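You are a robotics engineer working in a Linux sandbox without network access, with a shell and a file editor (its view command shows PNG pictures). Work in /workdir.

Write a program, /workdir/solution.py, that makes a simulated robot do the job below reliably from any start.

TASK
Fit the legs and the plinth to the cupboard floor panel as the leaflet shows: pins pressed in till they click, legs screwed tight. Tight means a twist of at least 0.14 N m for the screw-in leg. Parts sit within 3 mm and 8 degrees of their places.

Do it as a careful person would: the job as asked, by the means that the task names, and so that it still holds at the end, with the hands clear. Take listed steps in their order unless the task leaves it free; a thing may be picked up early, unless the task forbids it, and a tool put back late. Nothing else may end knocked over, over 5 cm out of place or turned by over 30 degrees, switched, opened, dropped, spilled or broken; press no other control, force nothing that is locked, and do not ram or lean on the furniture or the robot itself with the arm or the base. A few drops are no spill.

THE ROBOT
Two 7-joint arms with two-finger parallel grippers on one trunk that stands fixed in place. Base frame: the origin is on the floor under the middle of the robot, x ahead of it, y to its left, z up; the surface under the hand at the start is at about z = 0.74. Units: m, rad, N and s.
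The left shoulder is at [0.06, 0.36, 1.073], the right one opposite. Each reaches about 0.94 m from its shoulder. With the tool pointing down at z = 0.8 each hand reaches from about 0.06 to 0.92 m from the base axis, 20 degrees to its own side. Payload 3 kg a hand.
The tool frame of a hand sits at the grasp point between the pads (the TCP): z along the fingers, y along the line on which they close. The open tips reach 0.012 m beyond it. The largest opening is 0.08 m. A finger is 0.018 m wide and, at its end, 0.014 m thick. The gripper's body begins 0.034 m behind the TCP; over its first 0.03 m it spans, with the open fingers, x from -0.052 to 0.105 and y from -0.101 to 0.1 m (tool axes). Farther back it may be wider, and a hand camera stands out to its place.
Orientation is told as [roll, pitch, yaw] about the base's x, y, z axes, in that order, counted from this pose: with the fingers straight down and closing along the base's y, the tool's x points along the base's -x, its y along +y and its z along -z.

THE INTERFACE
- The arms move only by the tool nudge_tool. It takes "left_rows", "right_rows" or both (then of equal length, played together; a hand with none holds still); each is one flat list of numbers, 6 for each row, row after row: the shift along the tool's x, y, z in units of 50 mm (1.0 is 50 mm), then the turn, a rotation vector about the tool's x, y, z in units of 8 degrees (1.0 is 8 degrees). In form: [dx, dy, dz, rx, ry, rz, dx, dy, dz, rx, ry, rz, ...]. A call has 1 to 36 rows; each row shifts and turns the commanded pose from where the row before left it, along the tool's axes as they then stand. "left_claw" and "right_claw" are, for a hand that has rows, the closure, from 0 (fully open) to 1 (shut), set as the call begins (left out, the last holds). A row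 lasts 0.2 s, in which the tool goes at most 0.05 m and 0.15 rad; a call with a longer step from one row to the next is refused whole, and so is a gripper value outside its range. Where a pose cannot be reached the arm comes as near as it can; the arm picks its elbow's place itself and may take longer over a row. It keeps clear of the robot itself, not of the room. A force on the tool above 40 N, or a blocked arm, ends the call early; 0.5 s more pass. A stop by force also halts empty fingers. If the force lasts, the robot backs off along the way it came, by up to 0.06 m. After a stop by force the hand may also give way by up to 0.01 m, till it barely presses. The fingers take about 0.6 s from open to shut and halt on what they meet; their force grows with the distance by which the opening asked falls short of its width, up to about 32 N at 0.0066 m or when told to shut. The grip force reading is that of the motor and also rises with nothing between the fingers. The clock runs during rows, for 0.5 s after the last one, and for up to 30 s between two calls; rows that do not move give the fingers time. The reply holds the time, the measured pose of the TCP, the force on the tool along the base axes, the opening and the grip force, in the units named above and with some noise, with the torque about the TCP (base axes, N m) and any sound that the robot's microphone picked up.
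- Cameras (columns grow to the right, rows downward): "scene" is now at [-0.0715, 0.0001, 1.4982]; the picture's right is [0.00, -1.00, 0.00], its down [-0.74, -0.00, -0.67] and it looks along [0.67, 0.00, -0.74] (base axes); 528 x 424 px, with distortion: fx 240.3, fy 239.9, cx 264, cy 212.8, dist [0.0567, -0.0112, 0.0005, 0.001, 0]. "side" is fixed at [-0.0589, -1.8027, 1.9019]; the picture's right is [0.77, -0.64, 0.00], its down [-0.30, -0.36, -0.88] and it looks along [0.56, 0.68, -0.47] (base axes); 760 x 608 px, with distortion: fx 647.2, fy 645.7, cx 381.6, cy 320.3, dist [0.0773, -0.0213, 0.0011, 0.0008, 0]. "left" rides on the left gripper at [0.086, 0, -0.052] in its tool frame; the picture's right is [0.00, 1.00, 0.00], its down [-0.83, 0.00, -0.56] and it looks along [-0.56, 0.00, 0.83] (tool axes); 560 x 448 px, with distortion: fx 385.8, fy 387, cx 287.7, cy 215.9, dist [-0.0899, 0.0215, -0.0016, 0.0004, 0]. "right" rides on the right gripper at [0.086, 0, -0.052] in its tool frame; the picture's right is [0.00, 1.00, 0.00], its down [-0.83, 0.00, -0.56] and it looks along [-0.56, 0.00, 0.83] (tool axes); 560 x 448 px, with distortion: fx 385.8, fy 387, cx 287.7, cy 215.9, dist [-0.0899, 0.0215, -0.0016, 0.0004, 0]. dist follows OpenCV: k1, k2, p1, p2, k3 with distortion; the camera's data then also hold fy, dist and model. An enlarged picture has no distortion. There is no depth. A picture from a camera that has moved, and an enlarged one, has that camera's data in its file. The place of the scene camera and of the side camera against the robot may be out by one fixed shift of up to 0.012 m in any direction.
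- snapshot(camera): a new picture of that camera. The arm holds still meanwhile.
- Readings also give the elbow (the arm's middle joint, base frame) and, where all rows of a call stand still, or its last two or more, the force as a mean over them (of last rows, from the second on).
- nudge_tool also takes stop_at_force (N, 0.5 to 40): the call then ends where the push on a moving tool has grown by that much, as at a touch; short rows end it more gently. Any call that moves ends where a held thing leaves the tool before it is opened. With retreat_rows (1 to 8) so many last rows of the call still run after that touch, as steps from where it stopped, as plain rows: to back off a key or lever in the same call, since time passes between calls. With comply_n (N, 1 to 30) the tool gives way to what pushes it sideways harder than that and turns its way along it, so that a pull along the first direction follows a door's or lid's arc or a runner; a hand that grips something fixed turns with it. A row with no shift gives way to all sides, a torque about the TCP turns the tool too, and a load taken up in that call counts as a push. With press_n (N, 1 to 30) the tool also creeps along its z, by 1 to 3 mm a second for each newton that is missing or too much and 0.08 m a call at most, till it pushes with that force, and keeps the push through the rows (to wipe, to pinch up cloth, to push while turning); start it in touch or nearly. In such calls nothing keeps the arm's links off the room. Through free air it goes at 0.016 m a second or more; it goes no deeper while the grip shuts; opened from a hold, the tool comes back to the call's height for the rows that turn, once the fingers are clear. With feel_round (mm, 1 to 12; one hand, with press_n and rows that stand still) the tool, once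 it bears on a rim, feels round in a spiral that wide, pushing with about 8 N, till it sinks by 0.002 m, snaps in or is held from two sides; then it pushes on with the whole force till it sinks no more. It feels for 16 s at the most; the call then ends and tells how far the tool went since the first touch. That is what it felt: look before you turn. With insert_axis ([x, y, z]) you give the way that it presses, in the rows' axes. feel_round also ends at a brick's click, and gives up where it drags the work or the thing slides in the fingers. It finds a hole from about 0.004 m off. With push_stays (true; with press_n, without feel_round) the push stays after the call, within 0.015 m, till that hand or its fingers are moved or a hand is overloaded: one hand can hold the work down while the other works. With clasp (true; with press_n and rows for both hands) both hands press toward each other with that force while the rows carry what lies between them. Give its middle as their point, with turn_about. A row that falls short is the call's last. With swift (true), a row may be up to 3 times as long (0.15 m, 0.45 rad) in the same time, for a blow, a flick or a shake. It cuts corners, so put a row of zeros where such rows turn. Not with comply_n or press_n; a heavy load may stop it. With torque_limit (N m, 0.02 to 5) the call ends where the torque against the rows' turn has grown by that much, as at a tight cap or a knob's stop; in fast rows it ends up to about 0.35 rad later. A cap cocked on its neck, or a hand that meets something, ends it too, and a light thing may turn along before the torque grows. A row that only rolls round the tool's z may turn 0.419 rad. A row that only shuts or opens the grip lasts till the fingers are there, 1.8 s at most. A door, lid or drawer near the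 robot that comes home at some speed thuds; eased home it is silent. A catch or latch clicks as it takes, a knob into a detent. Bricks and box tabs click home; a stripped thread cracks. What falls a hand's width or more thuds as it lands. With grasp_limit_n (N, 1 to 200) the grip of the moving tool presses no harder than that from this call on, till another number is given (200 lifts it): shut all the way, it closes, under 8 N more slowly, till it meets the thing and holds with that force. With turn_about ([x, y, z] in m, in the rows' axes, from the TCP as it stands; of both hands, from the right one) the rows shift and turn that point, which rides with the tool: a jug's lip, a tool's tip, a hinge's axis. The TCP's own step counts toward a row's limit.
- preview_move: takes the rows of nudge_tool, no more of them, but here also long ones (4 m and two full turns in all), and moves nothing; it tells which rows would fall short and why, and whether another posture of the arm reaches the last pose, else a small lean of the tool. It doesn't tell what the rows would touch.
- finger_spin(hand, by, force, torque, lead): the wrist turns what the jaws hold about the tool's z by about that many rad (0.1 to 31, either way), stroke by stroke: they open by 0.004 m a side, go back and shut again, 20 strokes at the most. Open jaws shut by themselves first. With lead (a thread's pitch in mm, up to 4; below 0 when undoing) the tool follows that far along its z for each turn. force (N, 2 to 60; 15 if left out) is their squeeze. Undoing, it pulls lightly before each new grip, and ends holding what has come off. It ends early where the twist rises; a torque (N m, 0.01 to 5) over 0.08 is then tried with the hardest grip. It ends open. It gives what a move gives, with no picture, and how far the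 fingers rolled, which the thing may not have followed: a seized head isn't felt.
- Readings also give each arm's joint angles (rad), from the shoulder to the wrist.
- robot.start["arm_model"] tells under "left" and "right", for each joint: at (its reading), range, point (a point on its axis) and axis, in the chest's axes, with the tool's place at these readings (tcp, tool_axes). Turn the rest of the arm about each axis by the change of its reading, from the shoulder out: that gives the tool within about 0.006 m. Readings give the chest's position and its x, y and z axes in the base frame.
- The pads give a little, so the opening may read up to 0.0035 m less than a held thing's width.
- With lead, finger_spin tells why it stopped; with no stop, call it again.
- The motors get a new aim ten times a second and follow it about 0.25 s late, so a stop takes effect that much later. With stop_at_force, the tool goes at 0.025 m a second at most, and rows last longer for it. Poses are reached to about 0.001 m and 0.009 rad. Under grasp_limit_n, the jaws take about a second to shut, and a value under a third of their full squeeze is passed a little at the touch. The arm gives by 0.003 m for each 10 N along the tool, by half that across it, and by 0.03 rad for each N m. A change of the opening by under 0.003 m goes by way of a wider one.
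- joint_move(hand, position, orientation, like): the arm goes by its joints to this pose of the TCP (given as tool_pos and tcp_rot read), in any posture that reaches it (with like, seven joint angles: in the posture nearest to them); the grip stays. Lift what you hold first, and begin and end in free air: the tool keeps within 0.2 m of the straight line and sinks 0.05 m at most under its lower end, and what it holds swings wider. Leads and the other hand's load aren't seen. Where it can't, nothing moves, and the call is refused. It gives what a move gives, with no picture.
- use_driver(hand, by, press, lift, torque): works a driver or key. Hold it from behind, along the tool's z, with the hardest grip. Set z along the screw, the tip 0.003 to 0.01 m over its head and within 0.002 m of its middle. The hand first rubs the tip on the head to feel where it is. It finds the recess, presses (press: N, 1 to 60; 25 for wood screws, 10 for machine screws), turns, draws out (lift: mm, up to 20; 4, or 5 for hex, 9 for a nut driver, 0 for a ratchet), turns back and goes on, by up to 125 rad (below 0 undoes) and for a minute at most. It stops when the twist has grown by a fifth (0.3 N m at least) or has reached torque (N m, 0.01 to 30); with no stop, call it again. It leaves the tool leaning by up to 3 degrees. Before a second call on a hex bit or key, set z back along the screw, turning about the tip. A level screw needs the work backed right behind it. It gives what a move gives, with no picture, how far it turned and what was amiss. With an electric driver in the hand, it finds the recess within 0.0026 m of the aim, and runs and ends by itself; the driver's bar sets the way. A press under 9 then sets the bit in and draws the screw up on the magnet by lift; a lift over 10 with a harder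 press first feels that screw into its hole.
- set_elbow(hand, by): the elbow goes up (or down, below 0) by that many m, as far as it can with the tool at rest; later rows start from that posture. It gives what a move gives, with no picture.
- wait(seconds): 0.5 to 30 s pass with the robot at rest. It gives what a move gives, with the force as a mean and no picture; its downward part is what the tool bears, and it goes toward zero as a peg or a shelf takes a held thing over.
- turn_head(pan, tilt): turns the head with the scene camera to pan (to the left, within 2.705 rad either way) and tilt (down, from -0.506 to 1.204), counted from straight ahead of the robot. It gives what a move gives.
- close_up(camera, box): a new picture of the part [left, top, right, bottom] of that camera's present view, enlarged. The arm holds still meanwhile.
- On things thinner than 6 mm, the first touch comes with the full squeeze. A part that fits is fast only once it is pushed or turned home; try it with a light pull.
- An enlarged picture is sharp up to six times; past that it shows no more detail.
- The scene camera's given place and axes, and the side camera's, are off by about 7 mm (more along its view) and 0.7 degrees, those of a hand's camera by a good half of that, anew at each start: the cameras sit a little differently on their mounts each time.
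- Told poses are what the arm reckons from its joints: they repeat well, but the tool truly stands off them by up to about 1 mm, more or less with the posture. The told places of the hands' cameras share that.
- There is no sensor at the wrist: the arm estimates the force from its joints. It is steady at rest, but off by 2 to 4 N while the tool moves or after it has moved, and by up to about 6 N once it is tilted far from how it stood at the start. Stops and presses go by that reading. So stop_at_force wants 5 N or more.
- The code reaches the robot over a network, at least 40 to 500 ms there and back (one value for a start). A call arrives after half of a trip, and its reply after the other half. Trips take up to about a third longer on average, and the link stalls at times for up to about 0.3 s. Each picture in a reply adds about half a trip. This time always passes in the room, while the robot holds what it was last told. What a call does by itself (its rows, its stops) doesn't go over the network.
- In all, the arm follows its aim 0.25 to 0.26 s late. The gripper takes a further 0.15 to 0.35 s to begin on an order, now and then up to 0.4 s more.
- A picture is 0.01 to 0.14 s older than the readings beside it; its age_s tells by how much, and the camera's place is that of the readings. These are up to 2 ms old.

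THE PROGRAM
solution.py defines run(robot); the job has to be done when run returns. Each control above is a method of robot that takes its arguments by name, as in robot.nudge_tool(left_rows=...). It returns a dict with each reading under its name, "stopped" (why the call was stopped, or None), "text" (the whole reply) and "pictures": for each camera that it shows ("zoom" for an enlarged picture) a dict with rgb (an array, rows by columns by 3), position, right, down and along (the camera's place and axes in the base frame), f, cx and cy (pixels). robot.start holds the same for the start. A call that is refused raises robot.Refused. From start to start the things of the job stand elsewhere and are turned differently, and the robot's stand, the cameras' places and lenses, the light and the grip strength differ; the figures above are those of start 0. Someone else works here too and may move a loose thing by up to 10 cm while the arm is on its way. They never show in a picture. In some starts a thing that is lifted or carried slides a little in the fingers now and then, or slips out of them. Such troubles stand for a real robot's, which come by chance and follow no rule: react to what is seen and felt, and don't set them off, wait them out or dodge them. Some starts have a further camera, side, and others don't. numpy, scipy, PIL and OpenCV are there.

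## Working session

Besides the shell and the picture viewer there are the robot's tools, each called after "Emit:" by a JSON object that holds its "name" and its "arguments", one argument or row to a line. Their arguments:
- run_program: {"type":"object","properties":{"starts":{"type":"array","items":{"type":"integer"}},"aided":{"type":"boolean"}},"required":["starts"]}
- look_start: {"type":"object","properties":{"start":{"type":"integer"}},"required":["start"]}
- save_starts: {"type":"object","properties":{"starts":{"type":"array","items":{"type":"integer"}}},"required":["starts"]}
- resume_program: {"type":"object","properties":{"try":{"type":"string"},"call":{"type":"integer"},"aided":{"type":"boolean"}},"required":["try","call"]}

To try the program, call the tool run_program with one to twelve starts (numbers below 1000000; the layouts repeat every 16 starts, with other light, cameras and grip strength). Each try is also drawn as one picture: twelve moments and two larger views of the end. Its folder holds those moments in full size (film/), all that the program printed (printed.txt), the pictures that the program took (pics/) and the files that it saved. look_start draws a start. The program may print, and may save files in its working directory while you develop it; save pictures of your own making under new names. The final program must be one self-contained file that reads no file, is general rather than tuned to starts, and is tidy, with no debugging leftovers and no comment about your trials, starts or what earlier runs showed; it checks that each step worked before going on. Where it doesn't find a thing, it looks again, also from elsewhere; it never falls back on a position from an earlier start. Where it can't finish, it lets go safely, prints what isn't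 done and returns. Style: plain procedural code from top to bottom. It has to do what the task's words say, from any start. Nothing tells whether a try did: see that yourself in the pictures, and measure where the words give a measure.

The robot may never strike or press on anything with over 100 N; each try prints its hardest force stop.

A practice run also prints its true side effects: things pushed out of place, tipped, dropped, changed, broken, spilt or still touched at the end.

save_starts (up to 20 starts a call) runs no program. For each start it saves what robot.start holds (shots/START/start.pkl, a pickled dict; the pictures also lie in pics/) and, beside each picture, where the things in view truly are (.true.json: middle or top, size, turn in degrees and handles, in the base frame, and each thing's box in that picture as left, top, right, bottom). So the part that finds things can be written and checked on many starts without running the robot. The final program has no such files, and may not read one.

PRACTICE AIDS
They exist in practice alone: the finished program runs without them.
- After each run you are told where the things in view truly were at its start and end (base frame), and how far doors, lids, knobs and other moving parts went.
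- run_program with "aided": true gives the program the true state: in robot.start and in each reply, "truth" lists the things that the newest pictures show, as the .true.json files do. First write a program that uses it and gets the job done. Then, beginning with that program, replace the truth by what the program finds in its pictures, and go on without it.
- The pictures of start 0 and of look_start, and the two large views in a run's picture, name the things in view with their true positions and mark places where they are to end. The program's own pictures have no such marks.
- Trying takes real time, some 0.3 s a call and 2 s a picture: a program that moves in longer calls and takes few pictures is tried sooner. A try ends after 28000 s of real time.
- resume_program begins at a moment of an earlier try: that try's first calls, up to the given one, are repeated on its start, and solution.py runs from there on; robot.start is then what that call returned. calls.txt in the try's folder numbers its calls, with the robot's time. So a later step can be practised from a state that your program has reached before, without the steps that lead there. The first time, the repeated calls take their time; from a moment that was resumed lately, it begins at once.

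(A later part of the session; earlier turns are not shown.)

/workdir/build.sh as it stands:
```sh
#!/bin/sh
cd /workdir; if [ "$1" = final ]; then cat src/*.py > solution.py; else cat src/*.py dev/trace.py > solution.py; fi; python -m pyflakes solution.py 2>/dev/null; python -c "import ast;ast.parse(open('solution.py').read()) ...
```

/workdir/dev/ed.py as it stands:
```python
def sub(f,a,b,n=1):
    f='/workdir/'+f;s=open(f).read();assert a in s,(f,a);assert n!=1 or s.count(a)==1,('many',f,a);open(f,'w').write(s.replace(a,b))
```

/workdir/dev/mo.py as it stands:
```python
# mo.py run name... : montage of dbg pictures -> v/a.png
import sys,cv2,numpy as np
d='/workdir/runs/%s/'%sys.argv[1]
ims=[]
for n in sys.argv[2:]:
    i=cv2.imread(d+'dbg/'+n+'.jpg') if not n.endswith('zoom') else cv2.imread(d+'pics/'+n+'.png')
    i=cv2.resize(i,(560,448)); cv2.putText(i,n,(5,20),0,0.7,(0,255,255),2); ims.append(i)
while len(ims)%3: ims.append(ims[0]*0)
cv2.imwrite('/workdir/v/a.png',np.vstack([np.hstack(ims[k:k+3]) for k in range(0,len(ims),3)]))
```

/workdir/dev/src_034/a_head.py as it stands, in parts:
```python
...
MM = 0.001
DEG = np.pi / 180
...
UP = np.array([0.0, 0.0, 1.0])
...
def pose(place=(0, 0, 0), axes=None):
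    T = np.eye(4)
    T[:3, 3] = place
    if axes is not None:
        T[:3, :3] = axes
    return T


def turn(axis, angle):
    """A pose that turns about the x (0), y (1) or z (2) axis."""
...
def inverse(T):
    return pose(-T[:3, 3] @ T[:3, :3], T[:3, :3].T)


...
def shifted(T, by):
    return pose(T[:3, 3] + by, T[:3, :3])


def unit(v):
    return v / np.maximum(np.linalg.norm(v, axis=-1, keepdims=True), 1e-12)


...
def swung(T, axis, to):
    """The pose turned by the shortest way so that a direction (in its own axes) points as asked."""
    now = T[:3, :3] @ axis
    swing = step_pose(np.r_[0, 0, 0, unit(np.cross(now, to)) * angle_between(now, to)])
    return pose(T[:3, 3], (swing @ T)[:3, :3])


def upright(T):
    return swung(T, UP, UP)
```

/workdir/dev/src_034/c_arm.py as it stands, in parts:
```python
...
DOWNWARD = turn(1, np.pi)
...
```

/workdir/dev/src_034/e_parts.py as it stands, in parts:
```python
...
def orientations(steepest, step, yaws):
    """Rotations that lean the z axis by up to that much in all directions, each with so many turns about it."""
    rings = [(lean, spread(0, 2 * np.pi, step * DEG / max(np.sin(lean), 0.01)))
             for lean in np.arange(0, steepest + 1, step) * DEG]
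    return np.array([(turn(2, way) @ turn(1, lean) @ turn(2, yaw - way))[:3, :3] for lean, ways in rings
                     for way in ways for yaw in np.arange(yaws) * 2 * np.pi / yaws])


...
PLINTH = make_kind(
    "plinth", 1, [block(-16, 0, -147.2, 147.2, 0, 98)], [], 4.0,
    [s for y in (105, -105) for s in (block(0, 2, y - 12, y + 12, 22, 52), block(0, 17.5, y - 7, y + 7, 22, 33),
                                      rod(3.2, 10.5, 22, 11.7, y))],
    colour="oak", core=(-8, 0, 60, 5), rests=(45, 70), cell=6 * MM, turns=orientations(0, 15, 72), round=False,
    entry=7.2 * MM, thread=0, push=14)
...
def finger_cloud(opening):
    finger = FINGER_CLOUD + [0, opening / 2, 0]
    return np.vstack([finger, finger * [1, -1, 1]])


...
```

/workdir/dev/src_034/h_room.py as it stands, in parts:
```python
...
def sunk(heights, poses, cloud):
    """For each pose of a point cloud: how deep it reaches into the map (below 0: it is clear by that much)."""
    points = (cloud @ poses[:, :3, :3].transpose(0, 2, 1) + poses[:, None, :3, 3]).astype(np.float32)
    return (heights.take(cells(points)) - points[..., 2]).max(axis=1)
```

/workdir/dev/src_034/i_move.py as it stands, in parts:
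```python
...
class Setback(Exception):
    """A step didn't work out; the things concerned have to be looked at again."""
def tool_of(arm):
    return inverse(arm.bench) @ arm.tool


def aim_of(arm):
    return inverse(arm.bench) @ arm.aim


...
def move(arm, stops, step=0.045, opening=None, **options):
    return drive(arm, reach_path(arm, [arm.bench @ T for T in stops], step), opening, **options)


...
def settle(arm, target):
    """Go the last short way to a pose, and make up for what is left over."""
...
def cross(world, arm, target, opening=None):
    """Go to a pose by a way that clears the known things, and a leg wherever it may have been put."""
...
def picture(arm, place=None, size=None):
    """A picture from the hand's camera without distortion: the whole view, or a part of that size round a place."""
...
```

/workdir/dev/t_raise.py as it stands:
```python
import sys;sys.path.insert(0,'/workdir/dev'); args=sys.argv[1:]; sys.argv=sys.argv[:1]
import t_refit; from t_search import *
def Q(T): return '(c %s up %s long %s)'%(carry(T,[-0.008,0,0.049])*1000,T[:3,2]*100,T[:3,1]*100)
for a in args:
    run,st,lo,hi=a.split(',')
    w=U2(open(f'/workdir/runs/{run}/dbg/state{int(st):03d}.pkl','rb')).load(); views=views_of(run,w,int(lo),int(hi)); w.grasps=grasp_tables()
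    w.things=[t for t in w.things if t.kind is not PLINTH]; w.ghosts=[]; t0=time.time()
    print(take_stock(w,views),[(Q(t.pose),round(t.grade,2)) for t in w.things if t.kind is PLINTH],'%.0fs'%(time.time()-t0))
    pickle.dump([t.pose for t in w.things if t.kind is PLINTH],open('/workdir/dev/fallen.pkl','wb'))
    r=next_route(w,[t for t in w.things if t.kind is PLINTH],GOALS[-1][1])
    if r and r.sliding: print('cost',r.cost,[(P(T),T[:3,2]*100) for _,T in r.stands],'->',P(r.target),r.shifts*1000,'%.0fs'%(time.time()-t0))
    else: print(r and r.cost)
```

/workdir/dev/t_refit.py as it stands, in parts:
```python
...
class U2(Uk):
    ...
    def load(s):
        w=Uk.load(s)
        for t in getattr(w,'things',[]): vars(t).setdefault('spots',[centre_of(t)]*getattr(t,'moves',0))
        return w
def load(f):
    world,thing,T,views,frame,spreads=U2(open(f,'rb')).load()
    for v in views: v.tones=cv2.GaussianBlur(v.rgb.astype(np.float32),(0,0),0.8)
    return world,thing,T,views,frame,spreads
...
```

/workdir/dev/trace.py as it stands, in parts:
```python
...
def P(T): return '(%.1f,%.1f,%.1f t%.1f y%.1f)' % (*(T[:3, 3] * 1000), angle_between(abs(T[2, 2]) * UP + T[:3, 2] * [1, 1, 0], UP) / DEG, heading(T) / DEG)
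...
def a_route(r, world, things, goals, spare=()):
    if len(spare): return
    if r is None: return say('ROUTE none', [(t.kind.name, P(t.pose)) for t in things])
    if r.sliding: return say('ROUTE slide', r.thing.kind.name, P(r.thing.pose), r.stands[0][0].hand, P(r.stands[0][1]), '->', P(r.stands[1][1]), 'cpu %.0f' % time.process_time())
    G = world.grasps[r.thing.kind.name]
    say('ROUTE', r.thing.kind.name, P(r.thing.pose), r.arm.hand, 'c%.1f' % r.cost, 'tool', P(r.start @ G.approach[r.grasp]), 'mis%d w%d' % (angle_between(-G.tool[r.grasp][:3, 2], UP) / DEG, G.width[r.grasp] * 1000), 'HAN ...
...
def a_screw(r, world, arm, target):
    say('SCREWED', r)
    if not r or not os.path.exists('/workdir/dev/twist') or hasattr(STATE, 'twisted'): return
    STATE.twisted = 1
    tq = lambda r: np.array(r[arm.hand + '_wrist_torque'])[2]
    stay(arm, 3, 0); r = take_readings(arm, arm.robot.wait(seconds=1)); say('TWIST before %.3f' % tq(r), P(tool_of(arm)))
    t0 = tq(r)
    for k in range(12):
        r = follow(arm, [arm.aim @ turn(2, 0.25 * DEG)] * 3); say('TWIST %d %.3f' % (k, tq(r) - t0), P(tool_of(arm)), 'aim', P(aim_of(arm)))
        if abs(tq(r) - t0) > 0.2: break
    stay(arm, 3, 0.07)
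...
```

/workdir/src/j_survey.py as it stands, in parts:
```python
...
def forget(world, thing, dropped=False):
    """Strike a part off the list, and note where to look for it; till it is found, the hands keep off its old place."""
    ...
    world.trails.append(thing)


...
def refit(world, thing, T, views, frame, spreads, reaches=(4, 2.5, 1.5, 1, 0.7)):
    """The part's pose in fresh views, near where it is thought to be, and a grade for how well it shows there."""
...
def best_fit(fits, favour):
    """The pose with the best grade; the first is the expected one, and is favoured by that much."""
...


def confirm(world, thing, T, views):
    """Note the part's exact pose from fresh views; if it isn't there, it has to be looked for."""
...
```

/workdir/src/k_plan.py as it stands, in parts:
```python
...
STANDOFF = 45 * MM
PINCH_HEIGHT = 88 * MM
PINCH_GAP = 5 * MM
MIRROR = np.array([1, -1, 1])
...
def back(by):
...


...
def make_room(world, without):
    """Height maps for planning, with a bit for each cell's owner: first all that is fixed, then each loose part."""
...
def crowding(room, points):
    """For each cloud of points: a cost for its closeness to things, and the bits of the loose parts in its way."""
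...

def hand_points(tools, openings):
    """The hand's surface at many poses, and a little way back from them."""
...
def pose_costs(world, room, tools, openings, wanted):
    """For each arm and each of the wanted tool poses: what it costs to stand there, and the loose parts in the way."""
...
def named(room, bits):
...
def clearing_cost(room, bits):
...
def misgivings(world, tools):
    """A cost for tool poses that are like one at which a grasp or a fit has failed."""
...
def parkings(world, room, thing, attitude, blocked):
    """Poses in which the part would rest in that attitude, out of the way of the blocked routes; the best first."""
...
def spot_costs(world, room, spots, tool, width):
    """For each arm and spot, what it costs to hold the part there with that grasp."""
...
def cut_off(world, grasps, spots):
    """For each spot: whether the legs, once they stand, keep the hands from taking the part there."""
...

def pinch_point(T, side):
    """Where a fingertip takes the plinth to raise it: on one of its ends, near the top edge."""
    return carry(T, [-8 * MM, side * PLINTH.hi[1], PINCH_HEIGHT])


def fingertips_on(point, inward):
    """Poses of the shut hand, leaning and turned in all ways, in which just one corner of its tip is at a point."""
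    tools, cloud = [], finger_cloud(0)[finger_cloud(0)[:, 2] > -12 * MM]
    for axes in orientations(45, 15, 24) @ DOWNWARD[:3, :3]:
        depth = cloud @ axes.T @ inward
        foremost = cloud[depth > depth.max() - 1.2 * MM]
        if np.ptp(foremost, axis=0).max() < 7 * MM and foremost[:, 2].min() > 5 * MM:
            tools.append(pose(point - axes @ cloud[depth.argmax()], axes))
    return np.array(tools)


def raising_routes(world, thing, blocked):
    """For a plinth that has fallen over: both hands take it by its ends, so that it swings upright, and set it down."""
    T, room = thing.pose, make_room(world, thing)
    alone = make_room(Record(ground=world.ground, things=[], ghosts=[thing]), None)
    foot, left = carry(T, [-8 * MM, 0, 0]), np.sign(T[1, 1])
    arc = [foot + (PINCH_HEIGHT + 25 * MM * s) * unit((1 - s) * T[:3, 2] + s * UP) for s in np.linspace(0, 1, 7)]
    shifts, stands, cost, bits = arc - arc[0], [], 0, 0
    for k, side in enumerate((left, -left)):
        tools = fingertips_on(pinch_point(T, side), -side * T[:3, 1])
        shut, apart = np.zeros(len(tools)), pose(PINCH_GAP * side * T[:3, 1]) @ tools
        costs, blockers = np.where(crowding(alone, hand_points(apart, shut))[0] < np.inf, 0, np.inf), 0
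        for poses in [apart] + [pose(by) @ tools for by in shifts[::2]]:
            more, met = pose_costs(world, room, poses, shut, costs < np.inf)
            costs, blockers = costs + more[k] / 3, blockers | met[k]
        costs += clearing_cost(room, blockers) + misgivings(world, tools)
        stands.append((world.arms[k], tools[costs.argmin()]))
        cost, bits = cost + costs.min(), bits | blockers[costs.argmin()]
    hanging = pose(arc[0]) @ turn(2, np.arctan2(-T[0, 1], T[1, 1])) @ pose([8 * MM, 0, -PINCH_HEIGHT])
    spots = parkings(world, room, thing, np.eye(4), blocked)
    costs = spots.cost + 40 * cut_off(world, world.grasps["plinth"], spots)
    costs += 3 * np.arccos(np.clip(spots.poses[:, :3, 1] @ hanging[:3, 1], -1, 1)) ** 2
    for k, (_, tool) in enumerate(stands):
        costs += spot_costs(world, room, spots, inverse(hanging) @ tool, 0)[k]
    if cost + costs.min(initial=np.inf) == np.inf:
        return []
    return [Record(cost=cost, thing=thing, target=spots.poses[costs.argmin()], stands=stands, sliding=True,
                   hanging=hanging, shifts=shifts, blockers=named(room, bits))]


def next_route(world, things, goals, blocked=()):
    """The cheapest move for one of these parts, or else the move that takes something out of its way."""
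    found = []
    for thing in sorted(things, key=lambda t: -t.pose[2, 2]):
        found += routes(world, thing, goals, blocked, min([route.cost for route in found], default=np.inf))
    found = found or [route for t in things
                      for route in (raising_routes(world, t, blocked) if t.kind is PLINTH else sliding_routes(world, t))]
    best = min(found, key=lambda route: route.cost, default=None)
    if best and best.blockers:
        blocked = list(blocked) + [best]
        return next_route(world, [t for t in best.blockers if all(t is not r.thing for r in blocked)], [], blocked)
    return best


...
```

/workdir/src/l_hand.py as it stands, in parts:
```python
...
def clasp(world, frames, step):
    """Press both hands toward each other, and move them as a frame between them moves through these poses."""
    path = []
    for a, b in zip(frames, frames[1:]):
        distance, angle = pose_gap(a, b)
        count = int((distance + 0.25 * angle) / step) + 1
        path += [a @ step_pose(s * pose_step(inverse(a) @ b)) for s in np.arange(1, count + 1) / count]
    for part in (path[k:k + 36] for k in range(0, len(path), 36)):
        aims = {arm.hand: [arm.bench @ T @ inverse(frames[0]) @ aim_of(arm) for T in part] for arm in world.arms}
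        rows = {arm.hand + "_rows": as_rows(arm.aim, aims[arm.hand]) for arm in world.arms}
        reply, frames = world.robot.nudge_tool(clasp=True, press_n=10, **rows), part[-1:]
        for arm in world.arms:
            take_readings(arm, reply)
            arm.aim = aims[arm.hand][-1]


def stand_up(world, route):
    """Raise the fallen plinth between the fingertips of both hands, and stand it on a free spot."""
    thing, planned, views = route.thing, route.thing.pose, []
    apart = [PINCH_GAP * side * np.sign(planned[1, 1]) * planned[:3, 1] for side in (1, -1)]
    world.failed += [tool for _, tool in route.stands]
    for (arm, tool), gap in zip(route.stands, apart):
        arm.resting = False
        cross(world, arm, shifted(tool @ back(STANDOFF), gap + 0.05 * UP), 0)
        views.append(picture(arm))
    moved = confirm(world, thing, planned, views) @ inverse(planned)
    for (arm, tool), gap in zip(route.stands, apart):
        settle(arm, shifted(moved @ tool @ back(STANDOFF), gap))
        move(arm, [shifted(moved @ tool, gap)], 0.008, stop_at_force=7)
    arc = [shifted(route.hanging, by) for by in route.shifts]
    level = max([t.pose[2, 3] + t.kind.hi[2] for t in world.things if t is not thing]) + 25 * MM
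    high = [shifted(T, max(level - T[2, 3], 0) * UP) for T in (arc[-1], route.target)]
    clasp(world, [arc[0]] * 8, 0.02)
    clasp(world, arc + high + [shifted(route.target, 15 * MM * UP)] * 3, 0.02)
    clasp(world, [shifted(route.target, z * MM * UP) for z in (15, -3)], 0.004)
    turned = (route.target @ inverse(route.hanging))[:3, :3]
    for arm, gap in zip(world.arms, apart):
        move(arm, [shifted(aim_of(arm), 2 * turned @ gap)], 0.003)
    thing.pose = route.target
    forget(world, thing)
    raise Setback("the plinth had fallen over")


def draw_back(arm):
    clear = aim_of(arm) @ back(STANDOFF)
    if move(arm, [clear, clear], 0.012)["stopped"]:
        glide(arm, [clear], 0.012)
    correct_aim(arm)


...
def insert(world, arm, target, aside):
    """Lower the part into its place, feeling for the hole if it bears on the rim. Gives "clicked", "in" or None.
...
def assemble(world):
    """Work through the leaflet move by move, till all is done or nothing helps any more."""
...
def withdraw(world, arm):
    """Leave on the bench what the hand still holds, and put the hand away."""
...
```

View /workdir/v/a.png

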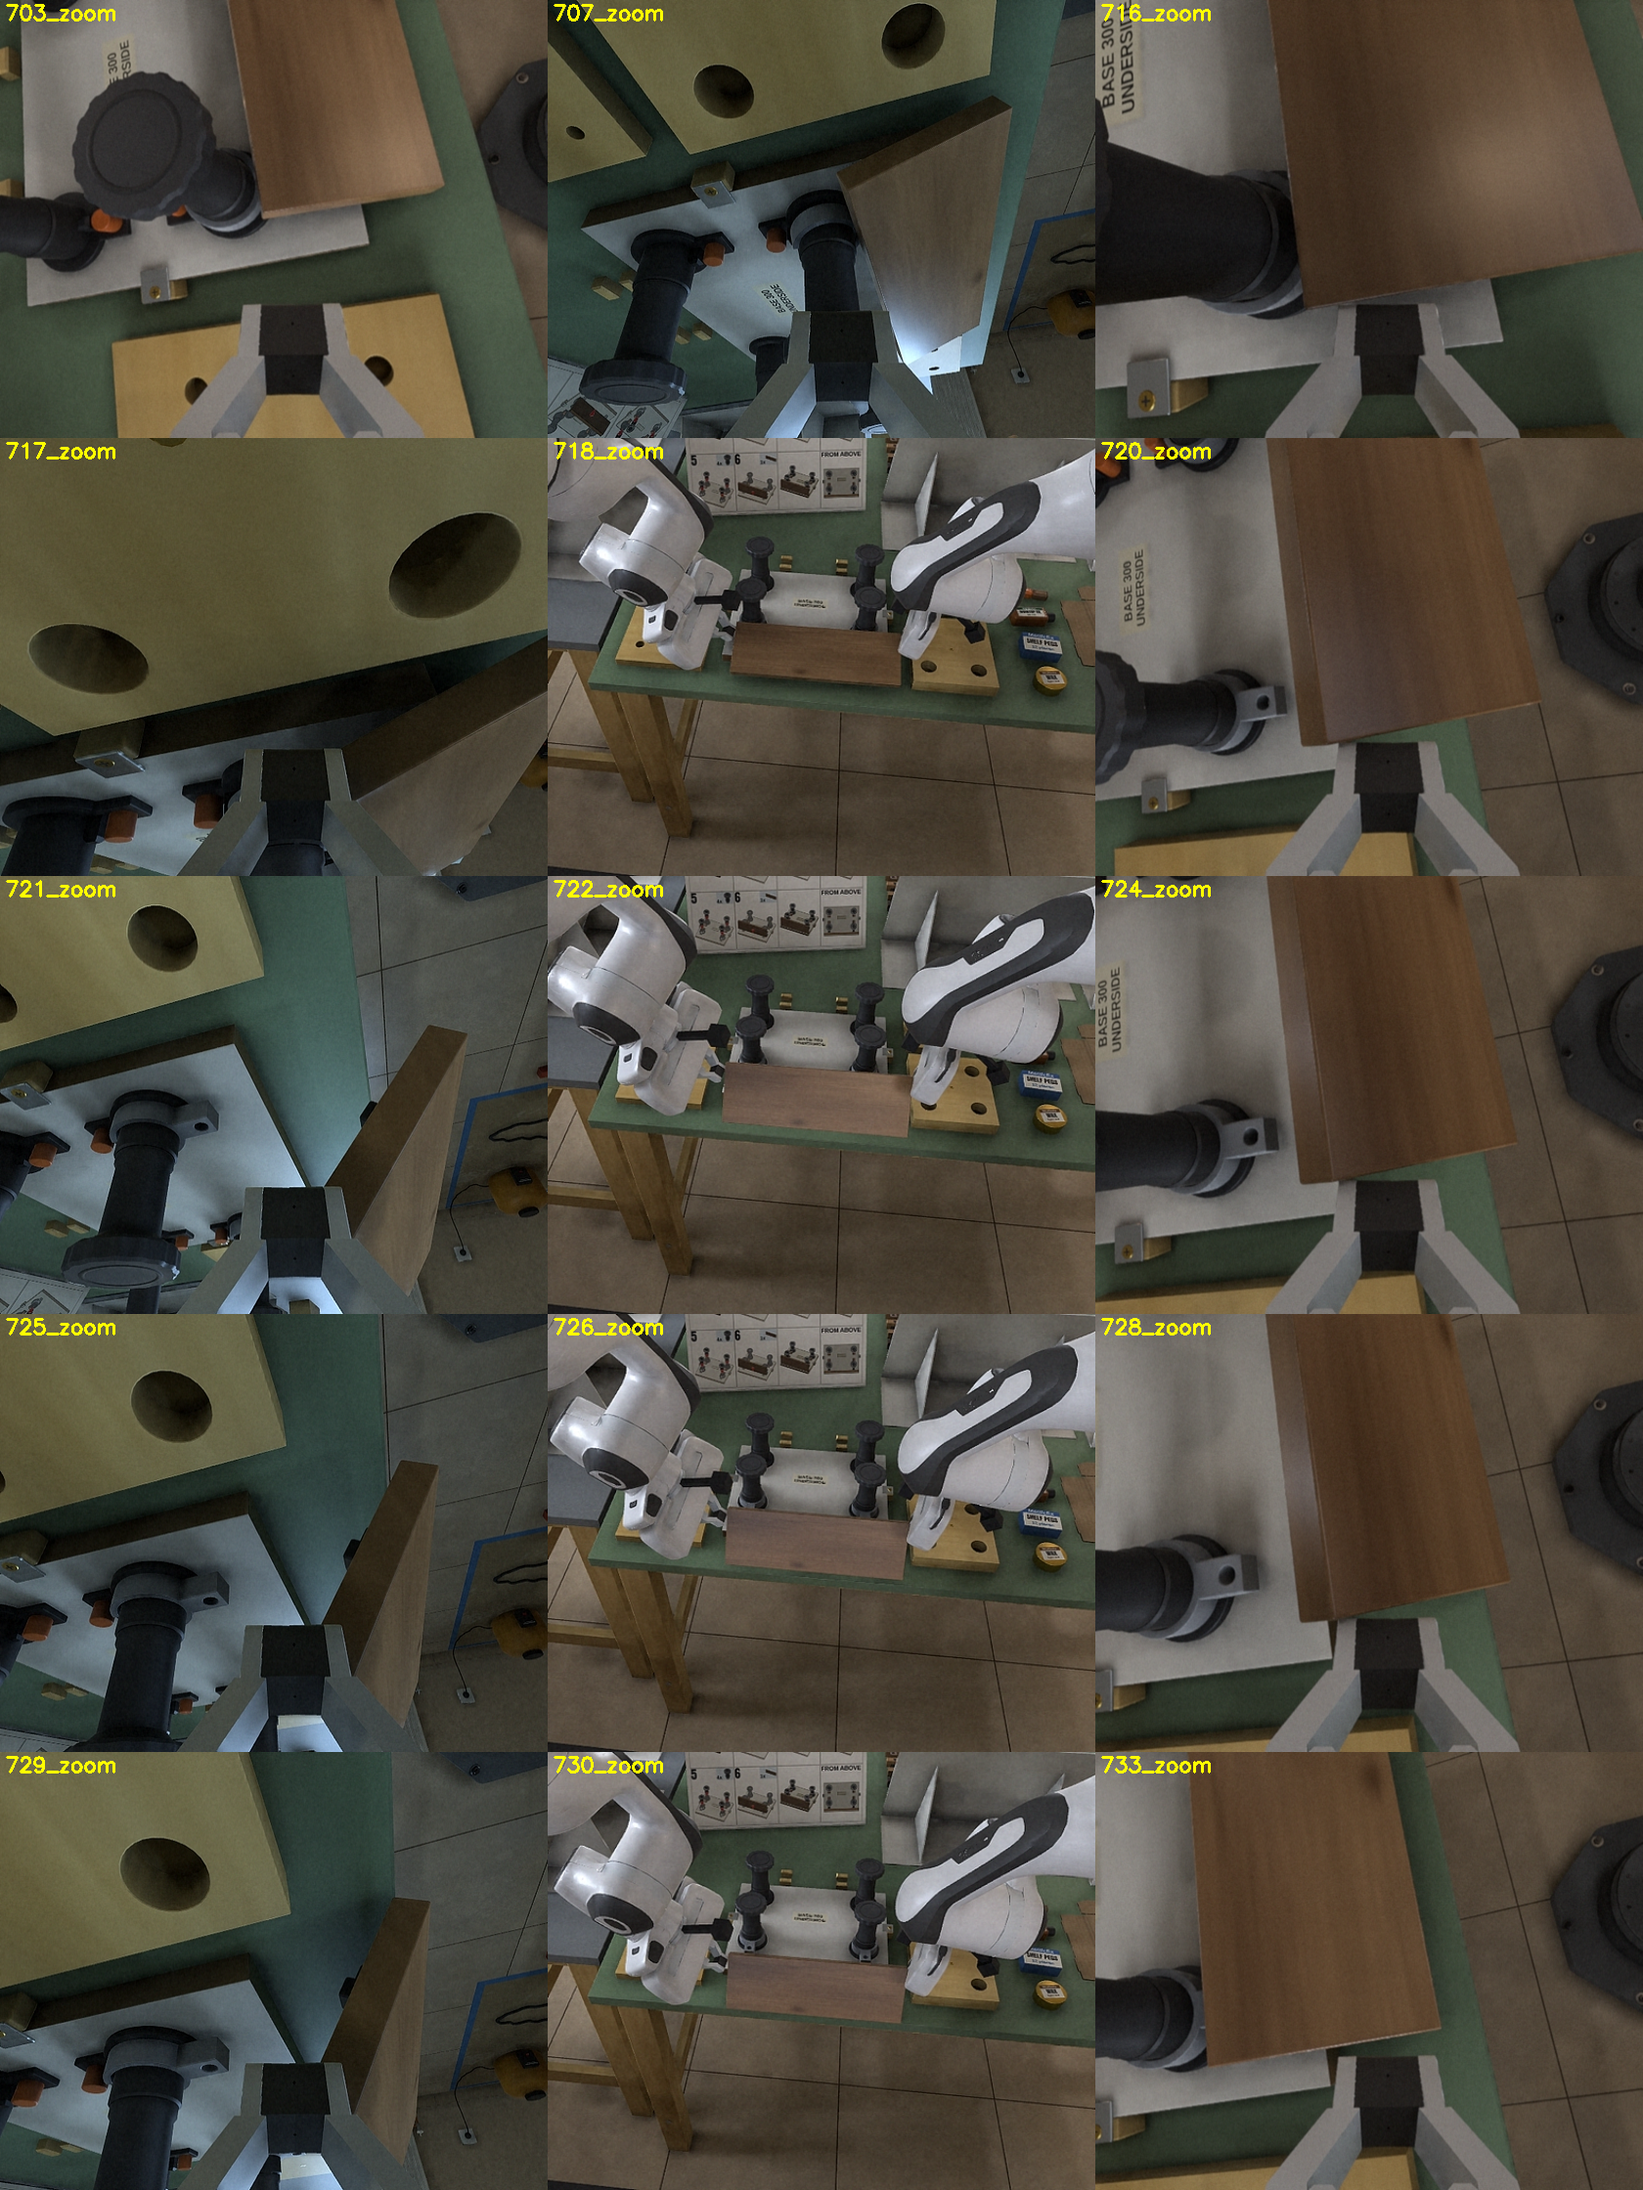

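```bash
cd /workdir && export OMP_NUM_THREADS=1 OPENBLAS_NUM_THREADS=1 && cat > /tmp/e4.py <<'E'
import sys; sys.path.insert(0,'/workdir/dev')
from ed import sub
s=open('/workdir/src/k_plan.py').read()
a,b=s.index('def pinch_point'),s.index('def next_route(')
s=s[:a]+'''def fingertips_on(point, inward):
    """Poses of the shut hand, leaning and turned in all ways, in which just one corner of its tip is at a point."""
    tools, cloud = [], finger_cloud(0)[finger_cloud(0)[:, 2] > -12 * MM]
    for axes in orientations(45, 15, 24) @ DOWNWARD[:3, :3]:
        depth = cloud @ axes.T @ inward
        foremost = cloud[depth > depth.max() - 1.2 * MM]
        if np.ptp(foremost, axis=0).max() < 7 * MM and foremost[:, 2].min() > 5 * MM:
            tools.append(pose(point - axes @ cloud[depth.argmax()], axes))
    return np.array(tools)


def raising_routes(world, thing, blocked):
    """For a plinth that has fallen over: the hands take it by its ends and swing it up about its foot."""
    room, alone = make_room(world, thing), make_room(Record(ground=world.ground, things=[], ghosts=[thing]), None)
    hinge = thing.pose @ HINGE
    up, left = hinge[:3, 2], hinge[:3, 1] * np.sign(hinge[1, 1])
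    arc = [shifted(hinge, (HINGE[2, 3] + 25 * MM * s) * unit(up + s * (UP - up)) - HINGE[2, 3] * up)
           for s in np.linspace(0, 1, 7)]
    arc.append(shifted(arc[-1], (CARRYING_HEIGHT + HINGE[2, 3] - arc[-1][2, 3]) * UP))
    turned = swung(arc[-1], UP, unit(up + UP) if up[2] < 0.7 else UP)
    stands, cost, bits = [], 0, 0
    for k, outward in enumerate((left, -left)):
        tools = fingertips_on(hinge[:3, 3] + PLINTH.hi[1] * outward, -outward)
        shut, apart = np.zeros(len(tools)), pose(PINCH_GAP * outward) @ tools
        costs, blockers = np.where(crowding(alone, hand_points(apart, shut))[0] < np.inf, 0, np.inf), 0
        for poses in [apart] + [T @ inverse(hinge) @ tools for T in arc[::2] + [turned]]:
            more, met = pose_costs(world, room, poses, shut, costs < np.inf)
            costs, blockers = costs + more[k] / 3, blockers | met[k]
        costs += clearing_cost(room, blockers) + misgivings(world, tools)
        stands.append((world.arms[k], tools[costs.argmin()]))
        cost, bits = cost + costs.min(), bits | blockers[costs.argmin()]
    return [Record(cost=cost, thing=thing, stands=stands, sliding=True, arc=arc, left=left, blocked=blocked,
                   blockers=named(room, bits))] if cost < np.inf else []


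def standing_spot(world, thing, blocked):
    """Where both hands can stand the plinth that hangs between them; for want of a better place, right below."""
    room = make_room(world, thing)
    spots = parkings(world, room, thing, np.eye(4), blocked)
    costs = spots.cost + 40 * cut_off(world, world.grasps["plinth"], spots)
    costs += 6 * (1 - spots.poses[:, :3, 1] @ thing.pose[:3, 1])
    for k, arm in enumerate(world.arms):
        costs += spot_costs(world, room, spots, inverse(thing.pose) @ tool_of(arm), 0)[k]
    if (costs < np.inf).any():
        return spots.poses[costs.argmin()]
    return shifted(thing.pose, sunk(room.heights, thing.pose[None], PLINTH.skin)[0] * UP)


'''+s[b:]
s=s.replace('PINCH_HEIGHT = 88 * MM\n','HINGE = pose([-8 * MM, 0, 88 * MM])\nCARRYING_HEIGHT = 125 * MM\n')
open('/workdir/src/k_plan.py','w').write(s)
s=open('/workdir/src/l_hand.py').read()
a,b=s.index('def stand_up'),s.index('def draw_back(')
s=s[:a]+'''def turn_upright(world, thing, hinge):
    """See how the plinth hangs between the fingertips, and turn it with both hands till it hangs straight."""
    for _ in range(3):
        views = [picture(arm) for arm in world.arms]
        starts = [upright(hinge) @ turn(1, lean * DEG) @ inverse(HINGE) for lean in range(-90, 91, 10)]
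        fits = [refit(world, thing, T, views, T @ HINGE, (2, 2, 2, 0.7, 8, 0.7), (8, 6, 4, 2.5, 1.5, 1)) for T in starts]
        thing.pose = best_fit(fits, 0)[0]
        hinge = thing.pose @ HINGE
        if hinge[2, 2] > np.cos(3 * DEG):
            return
        clasp(world, [hinge, upright(hinge), upright(hinge)], 0.02)
        thing.pose = upright(hinge) @ inverse(HINGE)


def stand_up(world, route):
    """Raise the fallen plinth between the fingertips of both hands, and stand it on a free spot."""
    thing, planned, views = route.thing, route.thing.pose, []
    gaps = (PINCH_GAP * route.left, -PINCH_GAP * route.left)
    for (arm, tool), gap in zip(route.stands, gaps):
        world.failed.append(tool)
        arm.resting = False
        cross(world, arm, shifted(tool @ back(STANDOFF), gap + 0.05 * UP), 0)
        views.append(picture(arm))
    moved = confirm(world, thing, planned, views) @ inverse(planned)
    for (arm, tool), gap in zip(route.stands, gaps):
        settle(arm, shifted(moved @ tool @ back(STANDOFF), gap))
        move(arm, [shifted(moved @ tool, gap)], 0.008, stop_at_force=7)
    clasp(world, route.arc[:1] * 10 + route.arc, 0.02)
    turn_upright(world, thing, moved @ route.arc[-1])
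    spot = standing_spot(world, thing, route.blocked)
    over = [shifted(spot, height * UP) for height in (thing.pose[2, 3] - spot[2, 3], 12 * MM, -2.5 * MM)]
    clasp(world, [thing.pose] + over[:2], 0.02)
    clasp(world, over[1:] + over[2:], 0.004)
    for arm, other in (world.arms, world.arms[::-1]):
        move(arm, [shifted(aim_of(arm), 2 * PINCH_GAP * unit(arm.tool[:3, 3] - other.tool[:3, 3]))], 0.003)
    thing.pose = spot
    forget(world, thing)
    raise Setback("the plinth had fallen over")


'''+s[b:]
s=s.replace("clasp=True, press_n=10","clasp=True, press_n=8")
open('/workdir/src/l_hand.py','w').write(s)
sub('dev/trace.py',"P(r.stands[1][1]), 'cpu","P(r.stands[1][1]), 'c%.1f' % r.cost, 'cpu")
E
python /tmp/e4.py; sed -i "s/,'->',P(r.target),r.shifts\*1000//" dev/t_raise.py; cat > dev/extra.py <<'E'
T=pickle.load(open('/workdir/dev/fallen.pkl','rb'))[0]
t=Record(kind=PLINTH,pose=T,grade=0.8,fitted=False,spots=[]); world.things.append(t); world.ghosts=[]; world.trails=[]
assemble(world)
for arm in world.arms: withdraw(world, arm)
E
./build.sh
```

```text
2449 solution.py
```

Emit:
{"name": "resume_program", "arguments": {
  "try": "034_start76",
  "call": 641
}}

```text
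start 76: the program ran to its end; ended at 2662 s after 206 calls; force stops 1, the hardest at 45 N; side effects: unit plinth on the floor; picture: runs/036_start76/film.png
truly, at the start (base frame, m): leg socket middle [0.575, 0.336, 0.767], turned -86.0 degrees; leg socket middle [0.575, 0.247, 0.767], turned -95.0 degrees; leg socket middle [0.683, 0.334, 0.767], turned -93.0 degrees; leg socket middle [0.803, 0.331, 0.762], turned 98.0 degrees; grey ring clip middle [0.929, 0.232, 0.747], turned -118.0 degrees; grey ring clip middle [0.789, 0.257, 0.747], turned 87.0 degrees; short oak plinth middle [0.847, 0.03, 0.789], turned -90.0 degrees; orange locking pin middle [0.542, 0.034, 0.754], turned 24.0 degrees; orange locking pin middle [0.593, -0.144, 0.747], turned -12.0 degrees; orange locking pin middle [0.851, -0.231, 0.754], turned -41.0 degrees; screw-in leg middle [0.56, -0.188, 0.789], turned -90.0 degrees; screw-in leg middle [0.56, -0.275, 0.789], turned -90.0 degrees; screw-in leg middle [0.65, -0.188, 0.789], turned -90.0 degrees; screw-in leg middle [0.65, -0.275, 0.789], turned -90.0 degrees; peg carton middle [0.64, -0.4, 0.753], turned -95.0 degrees; oil bottle middle [0.72, -0.403, 0.753], turned -86.0 degrees
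truly, at the end (base frame, m): leg socket middle [0.64, 0.135, 0.769], turned -90.0 degrees; leg socket middle [0.744, 0.135, 0.769], turned 90.0 degrees; leg socket middle [0.64, -0.075, 0.769], turned -89.0 degrees; leg socket middle [0.743, -0.075, 0.769], turned 90.0 degrees; grey ring clip middle [0.62, -0.076, 0.77], turned -89.0 degrees; grey ring clip middle [0.62, 0.135, 0.77], turned -90.0 degrees; short oak plinth middle [0.176, -0.3, 0.017], turned 59.0 degrees; orange locking pin middle [0.716, -0.075, 0.761], turned -63.0 degrees; orange locking pin middle [0.667, -0.075, 0.762], turned 52.0 degrees; orange locking pin middle [0.667, 0.135, 0.762], turned 52.0 degrees; screw-in leg middle [0.63, -0.076, 0.814], turned 119.0 degrees; screw-in leg middle [0.753, 0.134, 0.814], turned 29.0 degrees; screw-in leg middle [0.63, 0.135, 0.814], turned 93.0 degrees; screw-in leg middle [0.753, -0.075, 0.814], turned 158.0 degrees; repair wax middle [0.56, -0.4, 0.751], turned -82.0 degrees; spares box right front ear middle [0.584, -0.551, 0.741], turned to -0.0 degrees (shut 90.0, open 0.0)
truly, parts that move: spares box right front ear turns from 90 (shut) to 0 (open) degrees: -0 at the start, -0 to -0 on the way, -0 at the end
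Setback: the plinth had fallen over
```

```bash
cd /workdir; grep -v "grade 0.[0-4]" runs/036_start76/log.txt | head -70 | cut -c1-250; ls runs/036_start76/pics | grep png | head -12 | tr '\n' ' '; python dev/mo.py 036_start76 $(ls runs/036_start76/pics | grep zoom.png | head -13 | tail -12 | sed 's/.png//')
```

```text
STATE 641
ROUTE slide plinth (-175.4,-20.0,-6.9 t70.9 y0.3) left (-107.0,144.4,28.6 t45.0 y-112.3) -> (-98.1,-185.4,37.2 t30.0 y117.8) c1.9 cpu 17
    #642 1954s l nudge_ rows=19 claw=1.0 (-110.3,181.5,109.3 t44.8 y-112.1) F [ 1.1 -0.4 -1.2] o0.0  J[0.   0.34 0.12 2.25 1.19 0.79 0.43] low 242/242
UNWIND right [-0.4  0.7  1.2  1.5 -0.7  1.3 -1.8]
    #644 1956s r nudge_ rows=2 (-27.8,-94.4,340.5 t0.3 y-29.9) F [ 1.  -0.8  0.2] o80.0  
    #645 1960s r joint_ position=[0.58, -0.25, 1.12] orientation=[0, 0, 0] like=[0.12885701873768501, -0.08160188860049176, 0.0775020131292533, 2.0370125459105854, 0.006787538567388313, 1.185971456493228, 0.2033854403763804] (-111.1,-280.3,361.1 t0.3
    #646 1965s r nudge_ rows=16 claw=1.0 (-81.7,-207.1,126.3 t29.7 y118.2) F [1.  0.5 1. ] o0.0  J[0.02 0.5  0.21 1.87 0.37 1.1  1.03] low 280/281
  refit plinth grade 0.85 (-175.6,-19.9,-7.5 t71.1 y0.7) moved [-0.2  0.2 -0.8  0.1  0.2  0.1]
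    #648 1968s l nudge_ rows=5 (-109.6,181.1,59.9 t44.9 y-111.9) F [ 2.5 -0.2 -0.6] o0.0  J[-0.    0.47  0.13  2.21  1.26  0.75  0.34] low 197/197
    #649 1970s l nudge_ rows=2 (-109.6,181.1,60.0 t44.9 y-111.9) F [ 2.8 -0.2 -0.6] o0.0  J[-0.    0.46  0.13  2.21  1.26  0.75  0.34] low 198/197
    #650 1971s l nudge_ rows=2 (-110.8,181.1,60.0 t44.9 y-111.7) F [ 2.6 -0.1 -0.6] o0.0  J[-0.    0.46  0.13  2.22  1.26  0.75  0.33] low 197/197
    #651 1974s l nudge_ rows=6 stop_at_force=7 (-107.7,149.8,27.5 t44.9 y-111.7) F [ 1.7  0.5 -1.2] o0.0  J[0.03 0.56 0.17 2.16 1.33 0.69 0.29] low 166/167
    #652 1976s r nudge_ rows=5 (-80.6,-206.3,75.0 t29.8 y117.7) F [ 0.3 -1.8  2. ] o0.0  J[0.03 0.6  0.2  1.86 0.38 1.02 1.  ] low 230/231
    #653 1977s r nudge_ rows=2 (-81.7,-206.4,75.3 t29.8 y117.7) F [ 1.  -1.7  2. ] o0.0  J[0.03 0.6  0.2  1.87 0.38 1.02 1.  ] low 230/231
    #654 1980s r nudge_ rows=6 stop_at_force=7 (-97.5,-190.1,36.3 t30.2 y117.9) F [-1.5 -0.7 -0.1] o0.0  J[0.04 0.65 0.21 1.9  0.4  0.92 0.99] low 191/193
    #655 1986s l nudge_ clasp=True press_n=8 rows=25 right_rows=25 (-189.9,142.7,211.2 t44.6 y-111.3) F [ 1.8  7.8 -3. ] o0.0  J[ 0.04 -0.08  0.19  2.52  1.19  0.82  0.64] low 335/334
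       r (-179.7,-183.9,219.2 t29.8 y117.9) F [ 0.5 -7.1 -2.9]
  refit plinth grade 0.74 (-206.3,-19.9,127.1 t24.0 y0.1) moved [ 0.1  0.7 -1.7 -0.1 14.  -0.3]
  refit plinth grade 0.76 (-206.7,-19.7,127.8 t24.0 y0.3) moved [-0.2  0.6 -1.   0.1  4.  -0.1]
  refit plinth grade 0.74 (-215.0,-20.0,132.2 t29.3 y-0.2) moved [-1.4  0.9 -0.2 -0.2 -0.7 -0.5]
  refit plinth grade 0.57 (-220.6,-16.9,138.4 t31.4 y4.2) moved [-6.5 -0.1  1.4  2.  -8.7  3.4]
    #658 1993s l nudge_ clasp=True press_n=8 rows=7 right_rows=7 (-189.8,142.7,206.3 t51.4 y-126.7) F [ 1.5  9.1 -1.7] o0.0  J[ 0.09 -0.12  0.22  2.62  1.69  0.62 -0.02] low 321/321
       r (-183.1,-184.0,217.5 t20.7 y126.2) F [ 0.9 -8.2 -0.9]
  refit plinth grade 0.90 (-167.0,-19.9,123.6 t2.1 y0.3) moved [-0.2 -0.1 -0.2 -0.1  7.9 -0. ]
  refit plinth grade 0.90 (-167.0,-19.9,123.7 t2.2 y0.3) moved [-0.2 -0.1 -0.1 -0.1 -2.2 -0. ]
  refit plinth grade 0.90 (-167.0,-19.9,123.5 t2.1 y0.3) moved [  0.   -0.1  -0.3  -0.1 -12.1  -0. ]
  refit plinth grade 0.57 (-216.2,-18.9,132.7 t36.1 y3.3) moved [7.8 0.4 1.2 0.3 6.1 2.5]
  refit plinth grade 0.57 (-221.3,-20.8,137.5 t37.2 y-0.5) moved [ 2.2 -0.4  3.1 -0.3 -2.8 -0.6]
  refit plinth grade 0.51 (-245.0,-19.3,155.1 t55.0 y-0.5) moved [-0.2  1.   0.9 -0.1 -5.  -0.5]
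  refit plinth grade 0.52 (-254.6,-18.7,167.2 t65.3 y-0.1) moved [ 0.2  1.5  0.1 -0.  -4.7 -0.2]
  refit plinth grade 0.66 (-267.5,-21.8,206.1 t88.8 y172.6) moved [-0.9 -1.5 -1.1 -0.1 11.2  0.2]
  refit plinth grade 0.78 (-268.3,-18.6,212.5 t85.2 y-171.7) moved [-1.7  0.2 -1.8  0.9  4.8 -0.7]
    #661 2007s l nudge_ clasp=True press_n=8 rows=28 right_rows=28 (142.3,-120.0,123.8 t47.3 y-124.4) F [ 2.7 -0.1  0.4] o2.3 heard: thud, thud | stops so far: 1, the hardest at 45 N | stopped in row 28 (left hand): the force on the tool passed its l
       r (145.3,-358.8,106.5 t21.0 y125.8) F [ 3.5 -0.9 -0.6]
    #662 2009s l nudge_ clasp=True press_n=8 rows=5 right_rows=5 (142.9,-122.0,121.9 t46.3 y-124.3) F [ 5.   7.9 16. ] o0.0 stops so far: 1, the hardest at 45 N J[0.47 1.33 0.02 0.63 0.81 0.7  1.11] low 185/184
       r (144.4,-349.2,93.8 t21.0 y125.8) F [ 0.  -1.4  0. ]
    #663 2011s l nudge_ rows=4 (142.3,-117.1,122.2 t46.8 y-123.8) F [ 3.4  2.2 13.9] o0.0 stops so far: 1, the hardest at 45 N J[0.46 1.28 0.03 0.71 0.84 0.67 1.07] low 186/185
    #664 2013s r nudge_ rows=4 (144.2,-359.1,92.4 t21.0 y125.8) F [0.8 0.5 2.3] o0.0 stops so far: 1, the hardest at 45 N 
FORGET plinth (159.2,-240.0,-17.2 t0.0 y0.0)
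SETBACK the plinth had fallen over
    #665 2014s r wait seconds=0.5 (144.2,-359.0,92.5 t21.0 y125.8) F [ 0.6 -0.4  2.3] o0.0 stops so far: 1, the hardest at 45 N 
    #666 2017s l nudge_ rows=6 (129.4,-87.3,141.5 t48.1 y-124.8) F [ 1.3  1.2 -0.2] o0.0 stops so far: 1, the hardest at 45 N J[0.4  1.06 0.1  1.05 0.93 0.56 0.88] low 212/211
    #667 2018s r wait seconds=0.5 (144.5,-359.2,92.2 t21.0 y125.8) F [1.6 0.5 0.9] o0.0 stops so far: 1, the hardest at 45 N 
    #668 2020s r nudge_ rows=6 (144.8,-375.4,134.2 t21.0 y125.8) F [ 0.3 -1.2 -0.5] o0.0 stops so far: 1, the hardest at 45 N 
    #669 2026s l nudge_ rows=20 (-341.8,390.6,290.6 t0.2 y-179.9) F [ 0.5 -0.3  0. ] o0.0 stops so far: 1, the hardest at 45 N 
    #670 2030s r nudge_ rows=11 claw=0.0 (63.7,-142.7,308.6 t3.1 y134.7) F [0.  0.6 1.2] o80.0 stops so far: 1, the hardest at 45 N 
    #672 2033s r nudge_ rows=6 claw=0.0 (41.7,-171.1,307.7 t3.0 y150.0) F [-1.4  1.9  1.5] o80.0 stops so far: 1, the hardest at 45 N 
    #674 2038s r nudge_ rows=18 claw=0.0 (124.6,-371.7,308.1 t3.2 y-104.8) F [0.3 0.7 0.4] o80.0 stops so far: 1, the hardest at 45 N 
STOCK False 
    #676 2044s r nudge_ rows=11 claw=0.0 (27.8,-315.7,300.3 t0.1 y-150.0) F [ 0.5 -2.1  0.3] o80.0 stops so far: 1, the hardest at 45 N 
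    #678 2051s r nudge_ rows=25 claw=0.0 (158.1,-251.6,336.2 t29.0 y74.9) F [-2.4  0.  -0.9] o80.0 stops so far: 1, the hardest at 45 N J[0.06 0.81 0.01 0.87 0.49 1.31 1.81] low 431/430
    #680 2059s r nudge_ rows=31 claw=0.0 (119.3,-387.3,301.9 t0.3 y-105.2) F [-1.3  0.4  1.1] o80.0 stops so far: 1, the hardest at 45 N 
STOCK False 
STATE 681
ROUTE none []
    #682 2068s r nudge_ rows=15 (-338.8,-451.9,289.6 t0.2 y-179.5) F [0.  2.6 0.6] o80.0 stops so far: 1, the hardest at 45 N 
    #683 2073s l nudge_ rows=17 claw=0.0 (-2.5,51.3,330.2 t25.0 y105.0) F [ 1.3 -0.1 -0.6] o79.8 stops so far: 1, the hardest at 45 N 
    #685 2077s l nudge_ rows=13 claw=0.0 (4.1,75.9,203.4 t0.2 y59.9) F [ 1.2  1.4 -0.9] o79.8 stops so far: 1, the hardest at 45 N 
    #687 2082s l nudge_ rows=13 claw=0.0 (-97.4,68.0,203.3 t0.3 y130.0) F [ 1.7  0.8 -1.3] o79.8 stops so far: 1, the hardest at 45 N 
    #689 2087s l nudge_ rows=16 claw=0.0 (-108.1,-57.1,203.8 t0.2 y-139.9) F [ 2.1 -0.2  0.1] o79.8 stops so far: 1, the hardest at 45 N 
    #691 2096s l nudge_ rows=36 claw=0.0 (32.6,-51.6,203.7 t0.1 y-35.1) F [ 1.6  0.2 -0.1] o79.8 stops so far: 1, the hardest at 45 N 
    #693 2105s l nudge_ rows=36 claw=0.0 (-91.8,22.6,236.4 t32.2 y-156.0) F [ 2.2  0.5 -2. ] o79.8 stops so far: 1, the hardest at 45 N J[0.17 0.46 0.24 1.66 0.4  1.33 0.71] low 382/383
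    #694 2107s l nudge_ rows=5 claw=0.0 (-99.3,27.3,238.1 t33.9 y-140.2) F [ 2.2  0.9 -2. ] o79.8 stops so far: 1, the hardest at 45 N J[0.18 0.44 0.21 1.68 0.44 1.34 0.92] low 381/383
    #696 2115s l nudge_ rows=30 claw=0.0 (155.6,273.1,240.4 t20.8 y70.0) F [2.7 0.2 0.5] o79.8 stops so far: 1, the hardest at 45 N 
    #698 2122s l nudge_ rows=23 claw=0.0 (98.8,251.5,235.4 t11.8 y-170.2) F [ 1.2  0.9 -1.1] o79.8 stops so far: 1, the hardest at 45 N 
    #700 2127s l nudge_ rows=19 claw=0.0 (152.2,245.9,241.2 t21.0 y-80.0) F [ 0.7  0.7 -1. ] o79.8 stops so far: 1, the hardest at 45 N 
    #702 2131s l nudge_ rows=10 claw=0.0 (-91.5,209.7,235.6 t12.2 y-79.7) F [ 1.8  0.6 -0.2] o79.8 stops so far: 1, the hardest at 45 N 
    #704 2137s l nudge_ rows=18 claw=0.0 (-151.2,252.0,236.7 t12.1 y-170.3) F [ 1.8 -0.1 -0.4] o79.8 stops so far: 1, the hardest at 45 N 
    #706 2143s l nudge_ rows=22 claw=0.0 (-82.0,308.6,236.1 t12.0 y69.9) F [ 0.8 -0.2 -0.4] o79.8 stops so far: 1, the hardest at 45 N 
    #708 2149s l nudge_ rows=20 (-341.9,389.3,291.6 t0.2 y-180.0) F [ 2.6  0.4 -0.4] o79.8 stops so far: 1, the hardest at 45 N 
701_zoom.png 703_zoom.png 707_zoom.png 716_zoom.png 717_zoom.png 719_zoom.png 720_zoom.png 731_zoom.png 733_zoom.png 736_zoom.png 738_zoom.png 740_zoom.png 
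```

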